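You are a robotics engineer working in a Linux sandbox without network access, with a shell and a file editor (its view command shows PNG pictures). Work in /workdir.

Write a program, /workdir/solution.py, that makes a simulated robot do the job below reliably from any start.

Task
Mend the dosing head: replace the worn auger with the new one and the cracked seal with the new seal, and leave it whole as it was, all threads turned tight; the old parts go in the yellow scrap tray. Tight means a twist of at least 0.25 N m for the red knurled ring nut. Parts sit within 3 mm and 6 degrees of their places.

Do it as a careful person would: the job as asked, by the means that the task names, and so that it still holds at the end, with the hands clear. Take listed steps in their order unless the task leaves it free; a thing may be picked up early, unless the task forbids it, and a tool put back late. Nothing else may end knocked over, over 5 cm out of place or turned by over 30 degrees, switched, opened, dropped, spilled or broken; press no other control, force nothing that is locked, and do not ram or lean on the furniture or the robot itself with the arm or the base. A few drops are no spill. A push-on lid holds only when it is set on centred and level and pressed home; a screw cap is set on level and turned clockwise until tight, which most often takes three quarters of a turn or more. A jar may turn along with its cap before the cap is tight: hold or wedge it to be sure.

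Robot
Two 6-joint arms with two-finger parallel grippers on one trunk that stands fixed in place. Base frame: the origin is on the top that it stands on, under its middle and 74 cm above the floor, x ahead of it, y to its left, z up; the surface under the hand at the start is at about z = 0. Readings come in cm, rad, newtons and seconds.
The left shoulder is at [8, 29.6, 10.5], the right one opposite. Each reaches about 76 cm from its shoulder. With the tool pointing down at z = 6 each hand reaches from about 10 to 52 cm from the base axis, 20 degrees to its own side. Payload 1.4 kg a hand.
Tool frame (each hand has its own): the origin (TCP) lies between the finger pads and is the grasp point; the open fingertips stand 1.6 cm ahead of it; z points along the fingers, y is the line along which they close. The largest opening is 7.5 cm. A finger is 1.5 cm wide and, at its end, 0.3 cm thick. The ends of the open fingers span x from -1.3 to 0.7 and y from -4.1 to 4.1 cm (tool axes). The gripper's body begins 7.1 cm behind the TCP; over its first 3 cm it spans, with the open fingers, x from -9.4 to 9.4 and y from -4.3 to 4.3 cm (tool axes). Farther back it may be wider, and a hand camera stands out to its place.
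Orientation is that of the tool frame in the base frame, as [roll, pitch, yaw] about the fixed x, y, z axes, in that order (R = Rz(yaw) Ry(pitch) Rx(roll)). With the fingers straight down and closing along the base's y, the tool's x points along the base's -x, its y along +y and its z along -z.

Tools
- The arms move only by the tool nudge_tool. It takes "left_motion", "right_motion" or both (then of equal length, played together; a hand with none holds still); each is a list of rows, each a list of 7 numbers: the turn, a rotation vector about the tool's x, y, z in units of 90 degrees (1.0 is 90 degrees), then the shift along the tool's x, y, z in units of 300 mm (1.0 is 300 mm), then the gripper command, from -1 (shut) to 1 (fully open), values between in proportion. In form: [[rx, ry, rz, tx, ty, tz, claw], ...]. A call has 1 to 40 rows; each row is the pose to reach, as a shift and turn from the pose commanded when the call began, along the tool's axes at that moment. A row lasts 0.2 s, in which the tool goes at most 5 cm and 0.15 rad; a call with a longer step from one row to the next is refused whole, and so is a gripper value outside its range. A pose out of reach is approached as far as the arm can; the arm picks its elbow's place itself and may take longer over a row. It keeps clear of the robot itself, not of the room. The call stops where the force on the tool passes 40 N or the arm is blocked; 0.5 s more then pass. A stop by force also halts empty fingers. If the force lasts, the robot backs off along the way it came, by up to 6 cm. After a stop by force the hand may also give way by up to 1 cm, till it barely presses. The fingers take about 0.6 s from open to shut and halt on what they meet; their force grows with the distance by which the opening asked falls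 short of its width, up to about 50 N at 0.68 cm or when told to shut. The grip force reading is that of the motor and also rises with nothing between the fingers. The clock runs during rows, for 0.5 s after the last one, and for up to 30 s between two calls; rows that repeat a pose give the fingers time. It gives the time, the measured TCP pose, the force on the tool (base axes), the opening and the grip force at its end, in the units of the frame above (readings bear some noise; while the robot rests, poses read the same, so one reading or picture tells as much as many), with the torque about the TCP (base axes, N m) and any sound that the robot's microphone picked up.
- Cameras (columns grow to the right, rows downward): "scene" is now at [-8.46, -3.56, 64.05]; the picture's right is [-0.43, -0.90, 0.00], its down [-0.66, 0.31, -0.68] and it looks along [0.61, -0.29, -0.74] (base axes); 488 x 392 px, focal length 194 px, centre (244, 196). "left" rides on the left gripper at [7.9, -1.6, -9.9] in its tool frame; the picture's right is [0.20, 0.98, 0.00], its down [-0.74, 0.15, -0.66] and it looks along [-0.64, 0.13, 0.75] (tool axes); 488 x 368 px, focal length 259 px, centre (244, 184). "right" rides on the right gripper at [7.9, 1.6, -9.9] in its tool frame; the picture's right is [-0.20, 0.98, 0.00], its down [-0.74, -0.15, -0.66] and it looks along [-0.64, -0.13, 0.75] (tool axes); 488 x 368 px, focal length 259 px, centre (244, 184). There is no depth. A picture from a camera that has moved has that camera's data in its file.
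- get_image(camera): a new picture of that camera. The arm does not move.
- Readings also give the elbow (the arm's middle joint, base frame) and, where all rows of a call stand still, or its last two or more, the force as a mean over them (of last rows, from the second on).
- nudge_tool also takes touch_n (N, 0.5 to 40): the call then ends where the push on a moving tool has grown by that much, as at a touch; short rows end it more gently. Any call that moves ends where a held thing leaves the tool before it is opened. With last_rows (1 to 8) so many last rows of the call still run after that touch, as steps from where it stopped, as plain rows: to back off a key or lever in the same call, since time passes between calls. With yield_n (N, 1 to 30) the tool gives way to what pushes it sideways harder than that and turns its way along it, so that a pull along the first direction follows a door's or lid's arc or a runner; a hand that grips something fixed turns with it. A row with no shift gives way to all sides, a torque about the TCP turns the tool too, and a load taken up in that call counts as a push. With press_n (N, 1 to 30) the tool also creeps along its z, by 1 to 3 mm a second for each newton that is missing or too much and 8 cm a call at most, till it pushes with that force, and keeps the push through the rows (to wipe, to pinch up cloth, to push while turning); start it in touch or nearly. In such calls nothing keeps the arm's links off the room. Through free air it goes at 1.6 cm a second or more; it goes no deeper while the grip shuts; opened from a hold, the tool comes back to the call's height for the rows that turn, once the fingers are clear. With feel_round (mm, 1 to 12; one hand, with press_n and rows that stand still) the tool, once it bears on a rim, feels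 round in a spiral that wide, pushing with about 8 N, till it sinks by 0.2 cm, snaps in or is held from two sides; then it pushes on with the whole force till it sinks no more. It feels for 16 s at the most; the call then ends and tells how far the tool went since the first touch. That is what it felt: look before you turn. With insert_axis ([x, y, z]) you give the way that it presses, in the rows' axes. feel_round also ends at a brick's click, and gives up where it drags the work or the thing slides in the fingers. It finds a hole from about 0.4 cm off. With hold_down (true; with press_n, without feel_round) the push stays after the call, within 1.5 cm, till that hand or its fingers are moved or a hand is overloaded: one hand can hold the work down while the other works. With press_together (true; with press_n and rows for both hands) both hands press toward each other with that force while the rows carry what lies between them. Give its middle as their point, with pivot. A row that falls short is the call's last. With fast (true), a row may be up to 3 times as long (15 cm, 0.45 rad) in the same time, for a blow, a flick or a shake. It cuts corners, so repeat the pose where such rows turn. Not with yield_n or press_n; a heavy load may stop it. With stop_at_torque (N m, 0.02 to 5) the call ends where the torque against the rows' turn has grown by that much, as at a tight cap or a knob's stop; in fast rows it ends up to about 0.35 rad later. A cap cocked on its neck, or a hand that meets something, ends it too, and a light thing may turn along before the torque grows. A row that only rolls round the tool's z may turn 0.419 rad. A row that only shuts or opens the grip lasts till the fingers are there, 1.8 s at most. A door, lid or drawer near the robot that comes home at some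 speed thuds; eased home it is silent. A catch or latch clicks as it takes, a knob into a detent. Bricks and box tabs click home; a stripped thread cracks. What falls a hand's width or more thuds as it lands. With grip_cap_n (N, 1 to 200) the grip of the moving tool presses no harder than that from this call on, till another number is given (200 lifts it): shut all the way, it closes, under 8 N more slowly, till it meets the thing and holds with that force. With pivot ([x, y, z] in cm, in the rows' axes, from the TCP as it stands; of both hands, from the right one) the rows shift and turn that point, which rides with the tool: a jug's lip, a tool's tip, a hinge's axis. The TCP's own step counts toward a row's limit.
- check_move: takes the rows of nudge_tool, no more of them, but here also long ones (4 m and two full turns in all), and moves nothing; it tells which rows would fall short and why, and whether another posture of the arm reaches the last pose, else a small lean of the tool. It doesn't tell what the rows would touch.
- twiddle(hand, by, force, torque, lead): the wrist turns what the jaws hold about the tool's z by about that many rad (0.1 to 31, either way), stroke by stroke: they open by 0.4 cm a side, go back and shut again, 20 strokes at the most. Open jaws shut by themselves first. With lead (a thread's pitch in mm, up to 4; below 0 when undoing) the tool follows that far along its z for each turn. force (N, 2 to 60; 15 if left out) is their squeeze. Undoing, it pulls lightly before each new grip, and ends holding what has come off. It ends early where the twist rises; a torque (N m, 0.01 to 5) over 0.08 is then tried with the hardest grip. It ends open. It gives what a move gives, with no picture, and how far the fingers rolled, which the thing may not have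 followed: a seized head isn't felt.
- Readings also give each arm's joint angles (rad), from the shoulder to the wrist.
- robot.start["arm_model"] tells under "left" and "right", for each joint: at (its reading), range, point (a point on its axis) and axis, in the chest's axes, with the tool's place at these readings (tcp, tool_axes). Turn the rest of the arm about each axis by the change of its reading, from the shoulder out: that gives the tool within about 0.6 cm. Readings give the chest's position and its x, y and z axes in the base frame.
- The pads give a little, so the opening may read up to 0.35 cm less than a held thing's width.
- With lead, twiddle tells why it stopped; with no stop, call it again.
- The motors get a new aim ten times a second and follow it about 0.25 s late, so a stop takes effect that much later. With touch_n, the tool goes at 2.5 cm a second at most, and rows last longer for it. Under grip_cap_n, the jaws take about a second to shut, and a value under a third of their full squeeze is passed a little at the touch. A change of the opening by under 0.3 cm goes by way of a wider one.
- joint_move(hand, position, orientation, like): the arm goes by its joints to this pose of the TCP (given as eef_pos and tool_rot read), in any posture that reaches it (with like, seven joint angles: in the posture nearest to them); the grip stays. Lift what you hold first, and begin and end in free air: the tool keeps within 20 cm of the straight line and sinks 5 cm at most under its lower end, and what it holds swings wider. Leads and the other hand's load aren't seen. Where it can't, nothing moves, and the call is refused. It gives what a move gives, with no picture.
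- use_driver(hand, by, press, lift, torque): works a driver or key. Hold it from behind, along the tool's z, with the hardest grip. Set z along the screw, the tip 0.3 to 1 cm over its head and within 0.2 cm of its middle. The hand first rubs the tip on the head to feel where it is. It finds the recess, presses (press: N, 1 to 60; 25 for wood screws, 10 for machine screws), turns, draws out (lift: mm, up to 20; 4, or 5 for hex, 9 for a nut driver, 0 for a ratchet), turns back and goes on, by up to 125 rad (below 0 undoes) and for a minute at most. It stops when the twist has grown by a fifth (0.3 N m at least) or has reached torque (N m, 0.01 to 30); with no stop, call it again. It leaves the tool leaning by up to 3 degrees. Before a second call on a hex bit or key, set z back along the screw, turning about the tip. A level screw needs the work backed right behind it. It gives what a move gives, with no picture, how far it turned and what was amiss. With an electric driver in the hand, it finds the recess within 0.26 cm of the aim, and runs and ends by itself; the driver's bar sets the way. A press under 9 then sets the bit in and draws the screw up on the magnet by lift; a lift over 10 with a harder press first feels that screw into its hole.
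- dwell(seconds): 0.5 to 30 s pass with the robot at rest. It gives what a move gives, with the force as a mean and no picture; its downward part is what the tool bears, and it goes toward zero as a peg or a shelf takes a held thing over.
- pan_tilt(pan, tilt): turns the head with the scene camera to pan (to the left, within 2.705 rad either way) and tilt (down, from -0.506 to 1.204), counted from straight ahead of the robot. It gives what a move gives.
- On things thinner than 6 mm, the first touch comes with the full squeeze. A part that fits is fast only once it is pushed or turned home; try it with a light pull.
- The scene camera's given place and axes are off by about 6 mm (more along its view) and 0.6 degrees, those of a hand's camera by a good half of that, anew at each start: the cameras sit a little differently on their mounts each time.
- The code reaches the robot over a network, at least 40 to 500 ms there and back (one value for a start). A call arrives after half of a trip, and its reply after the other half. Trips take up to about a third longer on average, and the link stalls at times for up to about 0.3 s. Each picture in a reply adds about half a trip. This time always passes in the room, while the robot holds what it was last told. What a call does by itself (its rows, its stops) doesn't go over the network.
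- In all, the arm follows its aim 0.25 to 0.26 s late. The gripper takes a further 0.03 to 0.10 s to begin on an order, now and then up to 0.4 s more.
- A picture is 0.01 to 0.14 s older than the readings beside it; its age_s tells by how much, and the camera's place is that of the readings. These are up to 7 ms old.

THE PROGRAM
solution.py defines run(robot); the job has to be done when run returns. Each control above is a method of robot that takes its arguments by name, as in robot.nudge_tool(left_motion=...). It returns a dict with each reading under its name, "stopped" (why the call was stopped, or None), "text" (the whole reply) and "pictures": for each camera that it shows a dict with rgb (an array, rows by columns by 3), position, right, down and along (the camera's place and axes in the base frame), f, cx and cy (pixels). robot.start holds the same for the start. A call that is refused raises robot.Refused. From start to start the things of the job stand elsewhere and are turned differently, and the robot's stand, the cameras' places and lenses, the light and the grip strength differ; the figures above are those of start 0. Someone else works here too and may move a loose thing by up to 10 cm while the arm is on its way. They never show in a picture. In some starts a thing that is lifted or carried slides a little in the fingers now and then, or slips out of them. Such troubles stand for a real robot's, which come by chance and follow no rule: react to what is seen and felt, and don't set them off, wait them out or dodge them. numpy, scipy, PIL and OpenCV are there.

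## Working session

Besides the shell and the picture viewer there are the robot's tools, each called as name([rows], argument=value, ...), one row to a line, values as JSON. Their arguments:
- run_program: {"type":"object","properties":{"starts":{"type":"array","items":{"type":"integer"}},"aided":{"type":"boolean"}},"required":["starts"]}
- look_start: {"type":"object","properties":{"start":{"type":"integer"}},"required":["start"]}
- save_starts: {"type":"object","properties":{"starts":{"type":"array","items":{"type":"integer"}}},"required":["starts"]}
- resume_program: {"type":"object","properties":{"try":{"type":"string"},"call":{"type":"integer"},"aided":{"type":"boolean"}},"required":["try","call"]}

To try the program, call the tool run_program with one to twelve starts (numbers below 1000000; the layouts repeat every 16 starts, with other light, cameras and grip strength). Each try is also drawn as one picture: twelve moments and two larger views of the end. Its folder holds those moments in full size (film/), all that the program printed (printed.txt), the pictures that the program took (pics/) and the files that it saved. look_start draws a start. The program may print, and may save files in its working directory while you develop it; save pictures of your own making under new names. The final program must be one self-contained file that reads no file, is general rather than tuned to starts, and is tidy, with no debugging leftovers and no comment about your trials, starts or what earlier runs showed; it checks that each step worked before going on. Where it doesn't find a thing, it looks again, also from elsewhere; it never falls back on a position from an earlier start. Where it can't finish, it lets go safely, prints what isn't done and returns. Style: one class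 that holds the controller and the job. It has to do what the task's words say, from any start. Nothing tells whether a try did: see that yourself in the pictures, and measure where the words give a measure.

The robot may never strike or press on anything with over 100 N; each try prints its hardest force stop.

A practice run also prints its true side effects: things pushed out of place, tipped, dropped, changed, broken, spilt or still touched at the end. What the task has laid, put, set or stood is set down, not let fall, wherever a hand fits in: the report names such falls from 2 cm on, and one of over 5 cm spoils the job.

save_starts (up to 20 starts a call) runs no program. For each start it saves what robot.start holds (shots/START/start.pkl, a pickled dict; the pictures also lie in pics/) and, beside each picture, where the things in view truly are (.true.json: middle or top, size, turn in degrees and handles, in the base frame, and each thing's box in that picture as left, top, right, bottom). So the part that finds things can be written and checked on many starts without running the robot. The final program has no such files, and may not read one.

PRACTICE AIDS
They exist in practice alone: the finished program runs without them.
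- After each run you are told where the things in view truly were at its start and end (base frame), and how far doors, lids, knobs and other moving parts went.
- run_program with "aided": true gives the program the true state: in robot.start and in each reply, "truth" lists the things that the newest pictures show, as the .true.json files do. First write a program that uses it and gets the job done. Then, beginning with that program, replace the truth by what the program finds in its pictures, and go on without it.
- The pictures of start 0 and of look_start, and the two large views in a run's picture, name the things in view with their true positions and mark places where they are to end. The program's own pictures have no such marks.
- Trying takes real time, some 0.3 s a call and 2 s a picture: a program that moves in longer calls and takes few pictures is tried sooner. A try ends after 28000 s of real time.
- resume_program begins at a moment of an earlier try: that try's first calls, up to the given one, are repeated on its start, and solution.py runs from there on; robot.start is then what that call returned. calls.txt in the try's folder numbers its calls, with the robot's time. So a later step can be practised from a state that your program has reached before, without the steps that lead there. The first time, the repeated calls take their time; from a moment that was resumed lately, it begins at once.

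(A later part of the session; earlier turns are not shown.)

```bash
cd /workdir; for d in runs/029*; do echo $d; sed -n '/SAVED old/,$p' $d/dev.txt | grep -v -e SAVED -e roomiest -e sight_plate| cut -c1-175; grep SETBACK $d/dev.txt | cut -c1-200; done
```

```text
runs/029_start16
113 203s grip <28.97 -34.68 1.88|z 0.01 -0.01 -1.00|x@169> F [ 1.1 -0.1  5.3] T [0.07, 0.02, -0.06] gap 4.07
115 204s hold <0.24 0.00 1.58|z 0.01 0.00 -1.00|x@169> -> <0.14 -0.03 1.55|z 0.04 0.00 -1.00|x@169>
117 208s hold <0.14 -0.03 1.55|z 0.04 0.00 -1.00|x@169> -> <0.18 -0.03 1.50|z 0.03 0.00 -1.00|x@169>
120 214s before <39.77 -27.03 9.53|z -0.03 -0.00 -1.00|x@-175> F [ 0.3 -1.2  1.4] T [-0.01, 0.04, 0.01] gap 4.06
121 233s pressed <39.79 -27.15 7.24|z 0.01 0.01 -1.00|x@-175> F [ 0.32 -0.04  7.55] T [-0.1, 0.04, 0.03] gap 4.06
121 233s stopped:None the right tool went since the first touch:[-0.05, -0.02, -0.03]
121 233s let go <39.79 -27.15 7.24|z 0.01 0.01 -1.00|x@-175> F [ 0.32 -0.04  7.55] T [-0.1, 0.04, 0.03] gap 4.06
122 235s STOP [ 39.81 -27.14   7.31] [ 0.22 -0.05  0.29] out of reach
124 237s     T new seal [40.6, -27.2, 5.6] -27.0 0
131 248s grip <35.32 -42.18 2.04|z 0.02 -0.02 -1.00|x@158> F [ 2.8  0.3 10.9] T [-0.11, 0.2, 0.0] gap 4.08
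132 250s SETBACK the brass ring could not be lifted (the hand fell short) ['pick_ring', 'lift', 'must']
134 251s hold <-0.77 0.00 1.58|z 0.02 0.00 -1.00|x@-131> -> <-0.80 -0.01 1.57|z 0.02 -0.00 -1.00|x@-131>
136 255s hold <-0.80 -0.01 1.57|z 0.02 -0.00 -1.00|x@-131> -> <-0.84 -0.01 1.59|z 0.02 -0.00 -1.00|x@-131>
140 262s before <38.81 -26.88 9.62|z -0.01 0.01 -1.00|x@-175> F [ 0.8 -1.5  1.4] T [0.02, 0.04, 0.05] gap 4.05
141 268s pressed <38.88 -27.22 8.10|z -0.01 -0.02 -1.00|x@-175> F [ 1.02 -0.14  5.4 ] T [0.07, 0.02, -0.03] gap 4.05
141 268s stopped:stopped in row 8 (right hand): it sank and bears again, or is held from two sides; the commanded pose is now the measured one the right tool went since the fi
141 268s let go <38.88 -27.22 8.10|z -0.01 -0.02 -1.00|x@-175> F [ 1.02 -0.14  5.4 ] T [0.07, 0.02, -0.03] gap 4.05
151 287s grip <60.29 -36.81 2.55|z 0.50 -0.15 -0.85|x@-179> F [-0.2 -1.7  1.8] T [0.03, 0.1, 0.03] gap 1.78
153 288s hold <3.02 0.00 -0.53|z -0.87 -0.00 0.50|x@16> -> <4.12 -0.04 -1.21|z -0.87 -0.00 0.50|x@16>
155 300s let go <36.74 -42.49 2.28|z -0.29 -0.44 -0.85|x@73> F [ 1.7  0.3 11.9] T [0.23, -0.05, -0.01] gap 1.78
158 302s     T new auger [37.2, -42.8, 0.9] -21.0 90
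165 320s grip <35.96 -43.40 2.25|z 0.19 0.47 -0.86|x@67> F [ 0.6 -1.   4.2] T [-0.09, 0.07, 0.01] gap 1.83
167 322s hold <4.01 0.00 3.11|z -0.87 0.00 -0.50|x@180> -> <4.09 -0.04 3.06|z -0.88 0.00 -0.48|x@180>
172 337s believed centre off head [-0.08 -0.03 11.34] <39.76 -27.18 7.54|z 0.00 -0.00 1.00|x@5>
172 337s     T new auger [40.5, -27.3, 11.3] 84.0 2
132 250s SETBACK the brass ring could not be lifted (the hand fell short) ['pick_ring', 'lift', 'must']
runs/029_start23
113 198s grip <44.89 -14.75 2.08|z 0.01 -0.00 -1.00|x@141> F [-1.9 -0.9  5.4] T [0.0, 0.03, 0.0] gap 4.05
115 199s hold <0.17 0.00 1.60|z -0.01 -0.00 -1.00|x@141> -> <0.34 -0.01 1.59|z 0.03 -0.00 -1.00|x@141>
117 204s hold <0.34 -0.01 1.59|z 0.03 -0.00 -1.00|x@141> -> <0.33 -0.02 1.61|z 0.02 -0.00 -1.00|x@141>
120 210s before <33.80 -19.84 9.56|z -0.02 -0.01 -1.00|x@-160> F [ 0.5 -0.9  0.8] T [0.04, 0.06, 0.06] gap 4.05
121 229s pressed <33.82 -19.87 7.15|z 0.01 -0.00 -1.00|x@-160> F [0.6  0.27 7.57] T [0.24, 0.09, 0.01] gap 4.03
121 229s stopped:None the right tool went since the first touch:[-0.04, -0.03, -0.02]
121 229s let go <33.82 -19.87 7.15|z 0.01 -0.00 -1.00|x@-160> F [0.6  0.27 7.57] T [0.24, 0.09, 0.01] gap 4.03
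124 232s     T new seal [33.6, -20.2, 5.6] 114.0 0
131 243s grip <39.45 -34.40 1.91|z -0.00 -0.00 -1.00|x@173> F [ 1.4 -0.8  7.2] T [0.01, -0.07, -0.07] gap 4.04
133 245s hold <-0.10 0.00 1.59|z 0.01 0.00 -1.00|x@-116> -> <-0.19 -0.01 1.62|z 0.02 0.00 -1.00|x@-116>
135 248s hold <-0.19 -0.01 1.62|z 0.02 0.00 -1.00|x@-116> -> <-0.25 -0.03 1.67|z 0.01 0.00 -1.00|x@-116>
138 254s before <33.19 -20.07 9.65|z -0.01 -0.00 -1.00|x@-160> F [-0.4 -0.3  0.5] T [0.03, 0.01, 0.05] gap 4.04
139 272s pressed <33.10 -20.27 9.21|z -0.01 0.02 -1.00|x@-160> F [-0.05  0.38  7.53] T [0.02, -0.11, 0.05] gap 4.05
139 272s stopped:None the right tool went since the first touch:[-0.02, -0.1, -0.05]
140 273s SETBACK the brass ring would not go over the spigot ['mount_ring']
142 275s hold <-0.25 -0.03 1.67|z 0.01 0.00 -1.00|x@-116> -> <-0.34 -0.04 1.72|z 0.02 0.00 -1.00|x@-116>
144 276s hold <-0.34 -0.04 1.72|z 0.02 0.00 -1.00|x@-116> -> <-0.41 -0.05 1.77|z -0.00 0.00 -1.00|x@-116>
147 282s before <33.14 -20.20 9.70|z 0.01 0.00 -1.00|x@-160> F [ 0.7 -0.8  0. ] T [-0.03, 0.07, 0.02] gap 4.05
148 300s pressed <33.10 -20.39 9.12|z 0.00 0.02 -1.00|x@-160> F [-0.15  0.26  7.48] T [0.1, -0.09, 0.03] gap 4.05
148 300s stopped:None the right tool went since the first touch:[0.02, -0.15, -0.03]
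149 301s SETBACK the brass ring would not go over the spigot ['mount_ring']
151 303s hold <-0.41 -0.05 1.77|z -0.00 0.00 -1.00|x@-116> -> <-0.43 -0.05 1.80|z 0.02 -0.00 -1.00|x@-116>
153 304s hold <-0.43 -0.05 1.80|z 0.02 -0.00 -1.00|x@-116> -> <-0.48 -0.07 1.83|z 0.01 -0.00 -1.00|x@-116>
156 310s before <33.01 -20.20 9.85|z -0.01 -0.01 -1.00|x@-160> F [ 0.2 -0.3  0.5] T [0.02, 0.05, 0.06] gap 4.05
157 328s pressed <32.95 -20.43 9.17|z -0.01 0.01 -1.00|x@-160> F [0.01 0.5  7.54] T [0.12, -0.01, 0.02] gap 4.05
157 328s stopped:None the right tool went since the first touch:[0.0, -0.19, -0.02]
158 330s SETBACK the brass ring would not go over the spigot ['mount_ring']
159 331s Traceback (most recent call last):
  File "solution.py", line 13, in run
    m.go('rings',m.carry(m.brass,m.pick_ring,m.mount_ring,6.0))
    ~~~~^^^^^^^^^^^^^^^^^^^^^^^^^^^^^^^^^^^^^^^^^^^^^^^^^^^^^^^
  File "/workdir/dev/drv.py", line 17, in go
    if not s.attempt(name,step,3): raise RuntimeError('gave up: '+name)
                                   ^^^^^^^^^^^^^^^^^^^^^^^^^^^^^^^^^^^^
RuntimeError: gave up: rings

140 273s SETBACK the brass ring would not go over the spigot ['mount_ring']
149 301s SETBACK the brass ring would not go over the spigot ['mount_ring']
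158 330s SETBACK the brass ring would not go over the spigot ['mount_ring']
runs/029_start26
85 183s SETBACK the arm was stopped on its way: stopped in row 10 (right hand): the held thing left the tool; the commanded pose is now the measured one ['park_ring', 'set_down', 'travel']
114 246s SETBACK the brass ring was not found ['pick_ring', 'locate']
141 304s SETBACK the brass ring was not found ['pick_ring', 'locate']
runs/029_start28
116 208s grip <47.87 -42.46 2.13|z -0.00 -0.01 -1.00|x@163> F [-0.2 -0.1  1.2] T [0.03, -0.02, -0.02] gap 4.13
118 209s hold <0.10 0.00 1.58|z 0.01 -0.00 -1.00|x@163> -> <-0.08 -0.01 1.56|z 0.04 -0.00 -1.00|x@163>
120 213s hold <-0.08 -0.01 1.56|z 0.04 -0.00 -1.00|x@163> -> <-0.09 -0.03 1.57|z 0.03 0.00 -1.00|x@163>
122 218s before <33.33 -20.65 9.67|z -0.03 -0.01 -1.00|x@-161> F [ 0.  -0.6  0.9] T [0.0, 0.04, 0.05] gap 4.13
123 226s pressed <33.62 -20.76 7.16|z -0.02 -0.01 -1.00|x@-161> F [0.35 0.13 6.22] T [0.07, -0.11, 0.01] gap 4.13
123 226s stopped:stopped in row 8 (right hand): it sank and bears again, or is held from two sides; the commanded pose is now the measured one the right tool went since the fi
123 226s let go <33.62 -20.76 7.16|z -0.02 -0.01 -1.00|x@-161> F [0.35 0.13 6.22] T [0.07, -0.11, 0.01] gap 4.13
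126 229s     T new seal [33.6, -20.2, 5.6] 95.0 0
133 240s grip <39.37 -36.01 1.89|z 0.01 -0.01 -1.00|x@170> F [ 0.8 -0.1  5.1] T [-0.09, 0.1, 0.0] gap 4.03
135 242s hold <0.35 0.00 1.58|z 0.01 0.00 -1.00|x@-116> -> <0.19 -0.00 1.62|z 0.03 -0.00 -1.00|x@-116>
137 245s hold <0.19 -0.00 1.62|z 0.03 -0.00 -1.00|x@-116> -> <0.13 -0.02 1.69|z 0.01 0.00 -1.00|x@-116>
139 249s before <33.56 -20.80 9.90|z 0.00 -0.01 -1.00|x@-161> F [0.9 0.2 1.4] T [0.01, 0.02, 0.02] gap 4.03
140 267s pressed <33.39 -20.87 9.17|z 0.03 0.00 -1.00|x@-161> F [0.2  0.02 7.39] T [0.09, -0.06, 0.04] gap 4.05
140 267s stopped:None the right tool went since the first touch:[-0.03, -0.04, -0.03]
141 268s SETBACK the brass ring would not go over the spigot ['mount_ring']
143 270s hold <0.13 -0.02 1.69|z 0.01 0.00 -1.00|x@-116> -> <0.09 -0.04 1.72|z 0.01 0.00 -1.00|x@-116>
145 272s hold <0.09 -0.04 1.72|z 0.01 0.00 -1.00|x@-116> -> <0.07 -0.03 1.75|z 0.01 0.00 -1.00|x@-116>
148 278s before <33.52 -20.78 9.70|z -0.02 -0.01 -1.00|x@-162> F [ 0.9 -1.  -0.4] T [0.01, 0.01, 0.05] gap 4.05
149 296s pressed <33.44 -20.82 9.16|z 0.01 0.01 -1.00|x@-162> F [0.31 0.21 7.41] T [0.11, -0.06, 0.03] gap 4.03
149 296s stopped:None the right tool went since the first touch:[-0.03, -0.04, -0.04]
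150 297s SETBACK the brass ring would not go over the spigot ['mount_ring']
152 299s hold <0.07 -0.03 1.75|z 0.01 0.00 -1.00|x@-116> -> <0.05 -0.04 1.78|z 0.02 -0.00 -1.00|x@-116>
154 301s hold <0.05 -0.04 1.78|z 0.02 -0.00 -1.00|x@-116> -> <-0.02 -0.06 1.80|z -0.02 -0.00 -1.00|x@-116>
157 307s before <33.41 -20.69 9.68|z 0.01 -0.00 -1.00|x@-162> F [ 0.3 -0.5  0.2] T [0.0, 0.02, 0.02] gap 4.03
158 325s pressed <33.31 -20.82 9.13|z 0.03 0.01 -1.00|x@-161> F [0.01 0.15 7.43] T [0.09, -0.09, 0.04] gap 4.03
158 325s stopped:None the right tool went since the first touch:[-0.04, -0.08, -0.02]
159 326s SETBACK the brass ring would not go over the spigot ['mount_ring']
160 328s Traceback (most recent call last):
  File "solution.py", line 13, in run
    m.go('rings',m.carry(m.brass,m.pick_ring,m.mount_ring,6.0))
    ~~~~^^^^^^^^^^^^^^^^^^^^^^^^^^^^^^^^^^^^^^^^^^^^^^^^^^^^^^^
  File "/workdir/dev/drv.py", line 17, in go
    if not s.attempt(name,step,3): raise RuntimeError('gave up: '+name)
                                   ^^^^^^^^^^^^^^^^^^^^^^^^^^^^^^^^^^^^
RuntimeError: gave up: rings

141 268s SETBACK the brass ring would not go over the spigot ['mount_ring']
150 297s SETBACK the brass ring would not go over the spigot ['mount_ring']
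159 326s SETBACK the brass ring would not go over the spigot ['mount_ring']
```

```bash
cd /workdir; ls; ls src dev; wc -l src/*; cat solution.py; cat src/a_base.py src/a_parts.py
```

```text
dev
pics
runs
shots
solution.py
src
start0
dev:
__pycache__
a1.py
a2.py
a3.py
a4.pkl
a4.py
a5.pkl
a5.py
a6.pkl
a6.py
a7.py
a8.py
a9.py
build.sh
col.py
crop.py
ctl.py
ctl2.py
ctl3.py
drv.py
dv.py
ed.py
f1.py
f2.py
job.py
k1.py
kin.py
lay.py
sheet.py
show.py
sol_rings.py
t1.py
t10.py
t2.pkl
t2.py
t3.py
t4.py
t5.py
t6.py
t7.py
t8.py
t9.py
tips.py
v0.py
v1.pkl
v1.py
v2.pkl
v2.py
v3.py
v4.py
v5.py
vis.py

src:
a_base.py
a_parts.py
b_pic.py
c_arm.py
d_see.py
e_find.py
f_handle.py
g_job.py
  112 src/a_base.py
   41 src/a_parts.py
  183 src/b_pic.py
  223 src/c_arm.py
  140 src/d_see.py
  150 src/e_find.py
  199 src/f_handle.py
  127 src/g_job.py
 1175 total
import sys; sys.path.insert(0, '/workdir/dev')
from drv import *
def run(robot):
    m=D(robot)
    try:
        m.find_head(); m.calibrate(); m.say('head',fmt(m.head)); m.parts(); auger=m.auger
        m.go('loose',lambda:m.unscrew(m.tube))
        m.go('tube',m.carry(m.tube,m.pick_tube,m.park_tube))
        m.go('worn',m.carry(m.worn,lambda p:(m.pull_auger if m.on_head(p) else m.pick_auger)(p),m.scrap))
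        m.go('brass',m.carry(m.brass,m.pick_ring,m.park_ring))
        m.go('old',m.carry(m.old,m.pick_ring,m.scrap))
        m.go('seal',m.carry(m.seal,m.pick_ring,m.mount_ring,5.2))
        m.go('rings',m.carry(m.brass,m.pick_ring,m.mount_ring,6.0))
        def ready(auger):
            if abs(auger.in_hand[2,2]+0.5)>0.1 or auger.in_hand[0,2]>0:
                m.lay_auger(auger); m.pick_auger(auger)
        m.go('auger',m.carry(auger,m.pick_auger,ready))
        goal=m.upright_at(put(m.head,Z*7.7)); m.travel(moved(goal,Z*3)); m.descend(goal,False); m.settle(goal,auger.in_hand[:3,3],(.08,.08,.3),5)
        m.look(); m.say('believed centre off head',put(m.pose@auger.in_hand,Z*3.8)-m.head[:3,3],fmt(m.pose@auger.in_hand)); m.true('new auger'); m.save('hover')
    except Exception:
        m.say(traceback.format_exc()[-700:]); m.look()
"""Mend the dosing head with the right arm.

Lengths are in cm and angles in rad. A pose is a 4 x 4 matrix. A part's own z runs along its
axis, from its foot upward; the head's own frame lies on the table, under its spigot.
"""
import itertools
from types import SimpleNamespace

import cv2
import numpy as np
from scipy.optimize import least_squares
from scipy.spatial.transform import Rotation

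X, Y, Z = np.eye(3)
DEG = np.pi / 180

# The arm
JOINTS = [0, 1, 3, 4, 5, 6]                             # those of the seven readings that move
PLAY = np.array([8, 13, 16, 16, 14, 12]) * 1e-3         # lag of each joint from its friction
STIFFNESS = np.array([80, 80, 80, 10, 10, 10.0])        # N m / rad
FULL_GAP = 7.5
TIP = 1.6                                               # the fingertips, ahead of the TCP
# A finger's cross-sections: far edge, near edge, thickness and place along the tool's z
FINGER = [(-0.5, 0.75, 0.3, 1.6), (-1.4, 0.8, 0.4, 0.5), (-3, 0.9, 0.7, -1.3),
          (-6, 1.1, 1.4, -4), (-9.4, 1.3, 2.2, -5.3)]

# A grid on the table, counted from the arm's base
CELL = 0.25
CELLS = np.dstack(np.meshgrid(np.arange(-10, 66, CELL), np.arange(-30, 45, CELL), 0.0))


# ---------------------------------------------------------------- geometry

def frame(place=(0, 0, 0), turn=(0, 0, 0)):
    pose = np.eye(4)
    pose[:3, :3] = cv2.Rodrigues(np.array(turn, float))[0]
    pose[:3, 3] = place
    return pose


def inverse(pose):
    return np.linalg.inv(pose)


def put(pose, points):
    return np.asarray(points) @ pose[:3, :3].T + pose[:3, 3]


def moved(pose, shift=(0, 0, 0), turn=(0, 0, 0)):
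    """The pose shifted, and turned about its own origin, both in base axes."""
    return frame(pose[:3, 3] + shift, turn) @ frame(-pose[:3, 3]) @ pose


def between(start, end):
    """The shift and turn that moved() needs to get from start to end."""
    turn = Rotation.from_matrix(end[:3, :3] @ start[:3, :3].T).as_rotvec()
    return np.r_[end[:3, 3] - start[:3, 3], turn]


def hand(place, heading, lean=0.0):
    """A tool pose, fingers down and leaning toward the heading, the camera on the other side."""
    return frame(place, heading * Z) @ frame(turn=(np.pi - lean) * Y)


def norm(vector, axis=-1):
    return np.linalg.norm(vector, axis=axis)


def bearing(vector):
    return np.arctan2(vector[1], vector[0])


def toward(angle):
    return np.array([np.cos(angle), np.sin(angle), 0.0])


def wrapped(angle, period=2 * np.pi):
    return (angle + period / 2) % period - period / 2


def lattice(*values):
    return np.array(list(itertools.product(*values)), float)


def box(half_x, half_y, foot, top):
    return lattice((-half_x, half_x), (-half_y, half_y), (foot, top))


def lathe(*profile, sides=48):
    """The corners of a turned body, from (radius, height) pairs."""
    round_ = toward_all(np.arange(sides) * 2 * np.pi / sides)
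    return np.vstack([radius * round_ + height * Z for radius, height in profile])


def toward_all(angles):
    return np.c_[np.cos(angles), np.sin(angles), 0 * angles]


def finger(side, gap):
    return np.array([(x, side * (gap / 2 + out), z) for far, near, thick, z in FINGER
                     for x in np.linspace(far, near, 3) for out in (0, thick)])


def hand_points(gap):
    """Points on the fingers, the gripper's body and the camera, in the tool frame."""
    body = [(x, y, -7.1) for x in (-3.5, 0, 3.5) for y in (-5, -2.5, 0, 2.5, 5)]
    camera = box(2, 2.2, -11.5, -9) + [8.3, 1.6, 0]
    return np.vstack([finger(-1, gap), finger(1, gap), body, camera])


# ---------------------------------------------------------------- the things

PLATE = box(7.5, 6.0, 0.1, 0.7)
# What is fixed on the table, in the head's frame: from and to along x and y, and height
FIXED = [(-7.5, 7.5, -6, 6, 0.8), (-4.4, 4.4, -3.9, 3.9, 3.4), (-1.5, 1.5, 0, 9.7, 4.0)]
NECK_TOP, RING_HEIGHT, SOCKET_TOP = 5.2, 0.8, 7.3
NUT_FOOT, NUT_HEIGHT, NUT_RISE, NUT_HANG = 4.4, 3.4, 0.6, 2.4
NUT = lathe((2.84, 0.12), (2.84, NUT_HEIGHT - 0.15))
RING = lathe((2.0, 0), (2.1, 0.1), (2.1, RING_HEIGHT - 0.1), (2.0, RING_HEIGHT))
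TUBE_FOOT, TUBE_LENGTH = 6.8, 7.2
TUBE = lathe((1.35, 0), (1.35, TUBE_LENGTH))
AUGER_FOOT, AUGER_LENGTH = 5.7, 7.6
AUGER = lathe((0.5, 0), (0.95, 1.6), (0.95, 6.8), (0.2, AUGER_LENGTH), sides=12)
AUGER_RADIUS, AUGER_GRIP = 0.95, 4.6
# Places just within and just beyond the auger's outline, along its axis and across it
AUGER_CORE = np.vstack([lattice(np.linspace(0.15, 7.0, 18), (-0.22, 0.22)),
                        lattice((1.8, 2.0, 2.2), (-0.6, 0.6)), lattice((0.15, 7.4), (-0.05, 0.05))])
AUGER_RIM = np.vstack([lattice((0, 0.3, 0.6, 0.9), (-0.65, 0.65)),
                       lattice(np.linspace(1.5, 7.2, 9), (-1.2, 1.2)),
                       lattice((-0.15, 7.75), (-0.2, 0, 0.2))])
AUGER_FLIGHTS = lattice(np.arange(2.2, 7, 0.3), (-0.5, 0, 0.5))
TRAY_FLOOR = 0.4
STROKE = 3.7                    # how far the wrist turns the nut at a time

# Views of the head for calibration: heading from the arm's own, lean, distance and height
SURVEY = [(0, 8, 8, 16), (-50, 8, 8, 15), (-30, 38, 7, 11.5), (0, 15, 7.5, 12),
          (35, 38, 7, 11.5), (50, 8, 8, 15), (85, 12, 8, 13.5)]
# Places to look for a lost part: reach and heading from the arm's base, and the hand's turn
SEARCH = [(30, -10, 0), (46, -10, 0), (46, 20, 40), (28, 25, -40), (26, -35, 0), (26, 60, 0),
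          (42, 45, -30), (44, -30, 0), (52, 5, -20), (20, 10, 0)]


class Setback(Exception):
    """Something did not go as it should; the step may be tried again."""


def new_part(name, colour, marks, hull, width, pose=None):
    """A loose part, with the corners of what bears its colour and of its whole body.

    pose is where it was last seen; in_hand is its pose in the tool frame while it is held.
    """
    return SimpleNamespace(name=name, colour=colour, marks=marks, hull=hull, width=width,
                           pose=pose, in_hand=None)
```

```bash
cd /workdir; cat src/b_pic.py src/c_arm.py
```

```text
# ---------------------------------------------------------------- pictures

def camera_pose(picture):
    pose = frame(picture["position"])
    axes = np.array([picture["right"], picture["down"], picture["along"]]).T
    pose[:3, :3] = Rotation.from_matrix(axes).as_matrix()
    return pose


def project(view, points):
    seen = put(inverse(view.pose), points)
    return view.centre + view.focal * seen[..., :2] / np.maximum(seen[..., 2:], 0.01)


def on_level(view, pixels, height):
    """Where the lines of sight through these pixels meet the level plane at that height."""
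    flat = (np.asarray(pixels, float) - view.centre) / view.focal
    rays = np.concatenate([flat, np.ones_like(flat[..., :1])], -1) @ view.pose[:3, :3].T
    eye = view.pose[:3, 3]
    return eye + rays * (height - eye[2]) / np.minimum(rays[..., 2:], -1e-3)


def sample(image, pixels):
    """The image's values at a rows by columns array of pixel places, 0 outside it."""
    pixels = np.clip(pixels - 0.5, -9, 9999).astype(np.float32)
    return cv2.remap(image.astype(np.float32), pixels[..., 0], pixels[..., 1], cv2.INTER_LINEAR)


def tints(rgb):
    """How much redder and bluer than green each pixel is, whatever its brightness."""
    level = np.log(cv2.GaussianBlur(rgb, (0, 0), 0.7) + 6)
    return level[..., 0] - level[..., 1], level[..., 2] - level[..., 1]


def colours(red, blue):
    """Masks of the materials, from tints counted from the table's own."""
    return {
        "table": (abs(red) < 0.1) & (abs(blue) < 0.16),
        "plate": (blue > 0.25) & (blue - red > 0.3),
        "blue": (blue > 0.64) & (red < -0.2),
        "red": (red > 0.65) & (blue > -0.2 - 0.6 * (red - 0.65)),
        "yellow": (blue < -0.45) & (red > 0.1) & (red < 0.7),
        "tan": (blue < -0.17) & (blue > -0.6) & (red > 0.2) & (red < 0.55),
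        "rust": (blue < -0.2) & (red > 0.5) & (red < 1.1),
        "steel": (red > 0.09) & (red < 0.48) & (blue > -0.15) & (blue < 0.42),
    }


def silhouette(view, bodies, pose, fine=1):
    """A mask of these convex bodies, with so many points to a pixel each way."""
    mask = np.zeros(np.array(view.rgb.shape[:2]) * fine, np.uint8)
    for corners in bodies:
        pixels = np.clip(project(view, put(pose, corners)), -3000, 3000) * fine - 0.5
        cv2.fillConvexPoly(mask, cv2.convexHull(np.int32(pixels * 16)), 1, shift=4)
    return mask


def outline(view, bodies, pose, spacing=2.0):
    """Points (in the part's frame) and outward normals along the outline of convex bodies."""
    points, normals = [], []
    for corners in bodies:
        pixels = np.clip(project(view, put(pose, corners)), -3000, 3000)
        first = cv2.convexHull(pixels.astype(np.float32), returnPoints=False)[:, 0]
        second = np.roll(first, -1)
        sides = pixels[second] - pixels[first]
        lengths = norm(sides) + 1e-9
        places = np.arange(spacing / 2, lengths.sum(), spacing)
        side = np.searchsorted(lengths.cumsum(), places)
        rest = ((lengths.cumsum()[side] - places) / lengths[side])[:, None]
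        points.append(corners[first[side]] * rest + corners[second[side]] * (1 - rest))
        normals.append(sides[side, ::-1] * [1, -1] / lengths[side, None])
    points, normals = np.vstack(points), np.vstack(normals)
    if len(bodies) > 1 and len(points):
        beyond = project(view, put(pose, points))[:, None] + normals[:, None] * [[0.8], [2.5]]
        outer = sample(silhouette(view, bodies, pose, 3), beyond * 3).max(1) < 0.5
        points, normals = points[outer], normals[outer]
    return points, normals


def edges_near(view, inside, outside, pixels, normals, reach):
    """Along each normal, the place where the inside mask gives way to the outside mask."""
    steps = np.arange(-reach - 4, reach + 4.01, 0.5)
    lines = pixels[:, None] + normals[:, None] * steps[None, :, None]
    inner, outer, rgb = sample(inside, lines), sample(outside, lines), sample(view.rgb, lines)
    score = np.stack([inner[:, k - 6:k - 2].mean(1) * outer[:, k + 3:k + 7].mean(1)
                      - 0.15 * abs(inner[:, k] - 0.5) - 0.01 * abs(steps[k])
                      for k in range(8, len(steps) - 8)], 1)
    best = score.argmax(1) + 8
    ramp = rgb[np.arange(len(best))[:, None], best[:, None] + np.arange(-6, 7)]
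    beyond = ramp[:, -2:].mean(1, keepdims=True)
    contrast = ramp[:, :2].mean(1, keepdims=True) - beyond
    share = ((ramp - beyond) * contrast).sum(2) / ((contrast ** 2).sum(2) + 1e-6)
    offset = steps[best] + (np.clip(share[:, 2:-2], -0.2, 1.2).sum(1) - 4.5) * 0.5
    return pixels + normals * offset[:, None], score.max(1) > 0.55


def fit(view, shapes, start, freedom, reaches=(6, 3, 2, 2)):
    """Move a part from its start pose till its outline lies on the picture's edges.

    shapes lists (convex bodies, mask inside, mask outside). The columns of freedom are the
    shifts and turns that the part may take, each as large as the doubt about it.
    """
    amounts = np.zeros(freedom.shape[1])
    pose = start
    for reach in reaches:
        matches, count = [], 0
        for bodies, inside, outside in shapes:
            points, normals = outline(view, bodies, pose)
            if len(points) == 0:
                return SimpleNamespace(pose=start, points=0, share=0.0)
            pixels = project(view, put(pose, points))
            edges, found = edges_near(view, inside, outside, pixels, normals, reach)
            matches.append((points[found], normals[found], edges[found]))
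            count += len(points)
        points, normals, edges = (np.vstack(column) for column in zip(*matches))
        for _ in range(4):
            world = put(pose, points)
            miss = ((project(view, world) - edges) * normals).sum(1)
            seen = put(inverse(view.pose), world)
            slope = np.c_[normals, -(normals * seen[:, :2]).sum(1) / seen[:, 2]]
            slope = (slope * view.focal / seen[:, 2:]) @ view.pose[:3, :3].T
            slope = np.c_[slope, np.cross(world - pose[:3, 3], slope)] @ freedom
            weighted = slope.T / (1 + (miss / max(0.5, reach / 4)) ** 2)
            certainty = weighted @ slope + np.eye(len(amounts))
            amounts = amounts - np.linalg.solve(certainty, weighted @ miss + amounts)
            pose = moved(start, *np.split(freedom @ amounts, 2))
    good = int((abs(miss) < 0.8).sum())
    doubt = freedom @ np.linalg.solve(certainty, freedom.T)
    return SimpleNamespace(pose=pose, points=good, share=good / count, doubt=doubt)


def freedoms(shift, turn=(0, 0, 0), axes=np.eye(3)):
    """The freedom for fit(), from doubts along and about these axes."""
    return np.kron(np.eye(2), axes) @ np.diag(np.r_[np.ones(3) * shift, np.ones(3) * turn])


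def likeness(view, colour, middles, axes):
    """How much the picture looks like an auger, for each of these middles and axes."""
    across = np.cross(axes, middles - view.pose[:3, 3])
    across /= norm(across)[:, None]

    def values(image, marks):
        along = axes[:, None] * (marks[:, :1] - AUGER_LENGTH / 2)
        pixels = project(view, middles[:, None] + along + across[:, None] * marks[:, 1:])
        return sample(cv2.blur(np.float32(image), (3, 3)), pixels)

    core = values(view.masks[colour] & view.open, AUGER_CORE).mean(1)
    rim = values(view.ground | ~view.open, AUGER_RIM).mean(1)
    light = values(view.light, AUGER_FLIGHTS).reshape(len(middles), -1, 3)
    ripple = np.median(abs(np.diff(light, axis=1)).mean(2), 1)
    return core ** 2 * rim * np.minimum(1, ripple / 0.07)


def fit_auger(view, colour, start, freedom):
    """The likeness and the pose of the auger that suits a picture best; freedom as in fit()."""
    middle, amounts = start @ frame(Z * AUGER_LENGTH / 2), np.zeros(freedom.shape[1])
    for step in (1.2, 0.6, 0.4, 0.25, 0.25):
        trials = amounts + step * lattice(*[range(-2, 3)] * len(amounts))
        shifts, turns = np.split(trials @ freedom.T, 2, axis=1)
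        scores = likeness(view, colour, middle[:3, 3] + shifts,
                          Rotation.from_rotvec(turns).apply(middle[:3, 2].copy()))
        amounts = np.average(trials, 0, np.exp(100 * scores - norm(trials) ** 2 / 2))
    return scores.max(), moved(middle, *np.split(freedom @ amounts, 2)) @ frame(-Z * AUGER_LENGTH / 2)


def lying(middle, heading):
    """The pose of an auger that lies with its tip toward the heading."""
    return frame(middle, heading * Z) @ frame(-X * AUGER_LENGTH / 2, Y * np.pi / 2)


def fingertip(views, guess):
    """The pixel of the fingertip near the guess; it is the same in all these views."""
    half, fine = 30, 6
    u, v = guess.astype(int)
    patch = np.median([view.rgb[v - half:v + half, u - half:u + half].max(2) for view in views], 0)
    limit = np.percentile(patch, [4, 60]).mean()
    dark = cv2.resize(patch, None, fx=fine, fy=fine, interpolation=cv2.INTER_CUBIC) < limit
    labels = cv2.connectedComponents(dark.astype(np.uint8))[1]
    rows, columns = np.nonzero(labels == np.bincount(labels[-1], minlength=2)[1:].argmax() + 1)
    end = rows < rows.min() + 2 * fine
    return np.array([u - half + (columns[end].mean() + 0.5) / fine, v - half + rows.min() / fine])


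class Mender:
    """The right arm's controller, its sight and the job."""

    def __init__(self, robot):
        self.robot = robot
        model = robot.start["arm_model"]["right"]
        chest = np.array(robot.start["chest position"])
        self.model_joints = np.array(model["at"])[JOINTS]
        self.ranges = np.array(model["range"])[JOINTS]
        self.pivots = np.array(model["point"])[JOINTS] + chest
        self.axes = np.array(model["axis"])[JOINTS]
        self.axes /= norm(self.axes)[:, None]
        self.model_tool = frame(np.array(model["tcp"]) + chest,
                                Rotation.from_matrix(np.transpose(model["tool_axes"])).as_rotvec())
        self.base = self.pivots[0] * [1, 1, 0]
        self.zero = np.zeros(6)         # true joint angles less their readings
        self.lead = np.zeros(6)         # commanded joint angles less the true ones
        self.claw = 1.0
        self.note(robot.start)
        self.given_mount = inverse(self.pose) @ camera_pose(robot.start["pictures"]["right"])
        self.mount = self.given_mount   # the hand camera in the tool frame
        self.table_tint = {}
        self.views = []
        self.head = None
        self.held = None                # the part in the fingers
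        self.posts = {}                 # upright things to keep clear of: place, radius, height

    # ------------------------------------------------------------ kinematics

    def chain(self, joints):
        """The tool's pose, and a point and the direction of each joint's axis."""
        pose, pivots, axes = np.eye(4), [], []
        for pivot, axis, angle in zip(self.pivots, self.axes, joints - self.model_joints):
            pivots.append(put(pose, pivot))
            axes.append(pose[:3, :3] @ axis)
            link = frame(turn=axis * angle)
            link[:3, 3] = pivot - link[:3, :3] @ pivot
            pose = pose @ link
        return pose @ self.model_tool, np.array(pivots), np.array(axes)

    def forward(self, joints):
        return self.chain(joints)[0]

    def jacobian(self, joints, point=(0, 0, 0)):
        pose, pivots, axes = self.chain(joints)
        return pose, np.vstack([np.cross(axes, put(pose, point) - pivots).T, axes.T])

    def solve(self, pose, joints):
        """The joint angles for a pose that lie nearest to those given, or None."""
        weights = np.array([1, 1, 1, 20, 20, 20])
        for _ in range(40):
            reached, slope = self.jacobian(joints)
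            miss, slope = between(reached, pose) * weights, slope * weights[:, None]
            if norm(miss) < 2e-3:
                return joints
            step = np.linalg.solve(slope.T @ slope + 0.5 * np.eye(6), slope.T @ miss)
            joints = joints + step * min(1, 0.4 / abs(step).max())
        return None

    def posture(self, pose, margin=0.05):
        """The joint angles for a pose, or None if the arm cannot take it."""
        seed = np.array([self.heading(pose[:3, 3]), 0.1, 1.8, 1.1, np.pi / 2, 0])
        joints = self.solve(pose, seed)
        if joints is None:
            return None
        camera = (self.forward(joints - self.zero) @ self.mount)[:3, 3]
        if norm((camera - self.base)[:2]) < 9.5 + 10 * margin:
            return None
        joints[5] = wrapped(joints[5])
        low, high = self.ranges.T + self.zero
        return joints if ((joints > low + margin) & (joints < high - margin)).all() else None

    def heading(self, place):
        return bearing(place - self.base)

    # ------------------------------------------------------------ motion

    def note(self, reply):
        self.reply = reply
        self.gap = reply["right_finger_gap"]
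        self.force = np.array(reply.get("right_mean force", reply["right_wrist_force"]))
        turn = Rotation.from_euler("xyz", reply["right_tool_rot"]).as_rotvec()
        self.note_pose(frame(reply["right_eef_pos"], turn))

    def note_pose(self, read):
        self.joints = self.solve(read, np.array(self.reply["right_joint angles"])[JOINTS]) + self.zero
        self.pose = self.forward(self.joints)

    def play(self, aims, **options):
        """Command these joint angles in turn. Returns False if the arm was stopped."""
        last, steps = self.joints + self.lead, []
        for aim in aims:
            speeds = [self.jacobian(joints)[1] @ (aim - last) for joints in np.linspace(last, aim, 3)]
            count = int((norm(np.reshape(speeds, (3, 2, 3))) / [4.5, 0.135]).max()) + 1
            steps.extend(np.linspace(last, aim, count + 1)[1:])
            last = aim
        for first in range(0, len(steps), 40):
            origin, rows = inverse(self.forward(self.joints + self.lead - self.zero)), []
            for aim in steps[first:first + 40]:
                row = between(np.eye(4), origin @ self.forward(aim - self.zero))
                rows.append([*(row[3:] / (np.pi / 2)), *(row[:3] / 30), self.claw])
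            self.note(self.robot.nudge_tool(right_motion=rows, **options))
            if self.reply["stopped"] or any("out of reach" in key for key in self.reply):
                self.lead = np.zeros(6)
                return False
            self.lead = aim - self.joints
        return True

    def track(self, way, free=True, push=None, **options):
        """Go through these joint angles, each joint led by its friction lag.

        free says that nothing is touched, so that what the arm falls short by is not a push.
        push is a force (N) and a point of the tool: the joints are wound up by as much more as
        it takes to bear on that point with that force.
        """
        lead, run, last, aims = np.clip(self.lead, -PLAY, PLAY), np.zeros(6), self.joints, []
        for index, joints in enumerate(way):
            step, last = joints - last, joints
            run = np.where(run * step > 0, run + step, step)
            lead = np.where(abs(run) > 0.002, PLAY * np.sign(run), lead)
            aims.append(joints + lead)
            if push is not None:
                torque = self.jacobian(joints, push[1])[1][:3].T @ push[0] / 100
                aims[-1] += torque / STIFFNESS * min(1, (index + 1) / 3)
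        done = self.play(aims + aims[-1:], **options)
        if done and free and abs(self.lead).max() < 0.07:
            self.lead = np.where(abs(run) > 0.02, PLAY * np.sign(run), np.clip(self.lead, -PLAY, PLAY))
        return done

    @staticmethod
    def paces(change, step):
        """The shares of a move at which its rows lie; a brisk one is eased to its end."""
        rows = max(norm(change[:3]) / step, norm(change[3:]) / 0.09, 0.01)
        if rows < 0.7 or step < 1:
            return np.linspace(0, 1, int(rows) + 2)[1:]
        return np.r_[np.linspace(0, rows - 0.6, int(rows - 0.6) + 2)[1:], rows - 0.15, rows] / rows

    def through(self, poses, **options):
        way = [self.joints]
        for pose in poses:
            way.append(self.solve(pose, way[-1]))
            if way[-1] is None:
                raise Setback("a pose is out of reach")
        return self.track(way[1:], **options) and norm((self.pose - poses[-1])[:3, 3]) < 1

    def line(self, goal, step=2.5, **options):
        """Move the tool straight to the goal, by step (cm) a row."""
        change = between(self.pose, goal)
        return self.through([moved(self.pose, *np.split(change * share, 2))
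                             for share in self.paces(change, step)], **options)

    def settle(self, goal, point=(0, 0, 0), within=(0.15, 0.15, 0.3), tries=3):
        """Run up to the goal with every joint, as for a descent, till a point of the tool is over its own."""
        joints = self.solve(goal, self.joints)
        sense = np.where(self.solve(moved(goal, -Z), joints) > joints - 0.002, 1, -1)
        for _ in range(tries):
            if norm((put(self.pose, point) - put(goal, point)) / within) < 1:
                return
            self.track([joints - sense * back for back in (0.024, 0.024, 0.018, 0.012, 0.006, 0)])

    def roll(self, angle, step=0.39, **options):
        """Turn the tool about its own z. Returns False if it was stopped."""
        angles = np.r_[np.linspace(0, angle, int(abs(angle) / step) + 2)[1:], angle]
        rows = [[0, 0, turn / (np.pi / 2), 0, 0, 0, self.claw] for turn in angles]
        start = self.forward(self.joints + self.lead - self.zero)
        self.note(self.robot.nudge_tool(right_motion=rows, **options))
        aim = self.solve(start @ frame(turn=angle * Z), self.joints - self.zero)
        stopped = self.reply["stopped"] or aim is None
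        self.lead = np.zeros(6) if stopped else aim + self.zero - self.joints
        return not stopped

    def press(self, force, **options):
        """Bear down with this force."""
        self.note(self.robot.nudge_tool(right_motion=[[0] * 6 + [self.claw]] * 8, press_n=force,
                                        insert_axis=(-self.pose[2, :3]).tolist(), **options))
        self.lead = np.zeros(6)

    def grip(self, gap, force=200):
        """Set the fingers to this opening; 0 shuts them on what lies between, with that force."""
        self.claw = float(np.clip(2 * gap / FULL_GAP - 1, -1, 1))
        self.play([self.joints + np.clip(self.lead, -PLAY, PLAY)] * 2, grip_cap_n=force)

    def raised(self, pose, height, margin=0.05):
        """A posture with the TCP over the pose at that height, leaning outward as needed."""
        across = np.cross(toward(self.heading(pose[:3, 3])), Z)
        for lean in np.arange(0, 61, 5) * DEG:
            joints = self.posture(moved(pose, Z * max(0, height - pose[2, 3]), across * lean), margin)
            if joints is not None:
                return joints
        return None

    def crossing(self, start, end):
        change = between(self.forward(start), self.forward(end))
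        change[3:] = Z * max(norm(change[3:]), 0.7 * abs(end - start).max())
        return [start + (end - start) * share for share in self.paces(change, 3.0)]

    def travel(self, goal):
        """Go to a pose in free air: up, across no higher than is safe, and down."""
        end = self.posture(goal, 0.03)
        if end is None:
            raise Setback("a pose is out of reach")
        points = hand_points(self.gap)
        if self.held:
            points = np.vstack([points, put(self.held.in_hand, self.held.hull)])
        for height in np.arange(min(self.pose[2, 3], goal[2, 3]), 30, 1.5):
            ends = [self.raised(self.pose, height, 0), self.raised(goal, height, 0.02)]
            if ends[0] is None or ends[1] is None:
                continue
            across = self.crossing(*ends)
            swept = np.vstack([put(self.forward(joints), points) for joints in ends + across])
            if self.is_clear(swept):
                way = self.crossing(self.joints, ends[0]) + across + self.crossing(ends[1], end)
                way = [b for a, b in zip([self.joints] + way, way) if abs(b - a).max() > 1e-3]
                if not self.track(way + [end]):
                    raise Setback(f"the arm was stopped on its way: {self.reply['stopped']}")
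                return
        raise Setback("there is no clear way for the hand")

    def is_clear(self, points, floor=4.5, margin=1.3):
        return points[:, 2].min() > floor and not any(
            ((norm(points[:, :2] - place[:2]) < radius + margin) & (points[:, 2] < height + margin)).any()
            for place, radius, height in self.posts.values())
```

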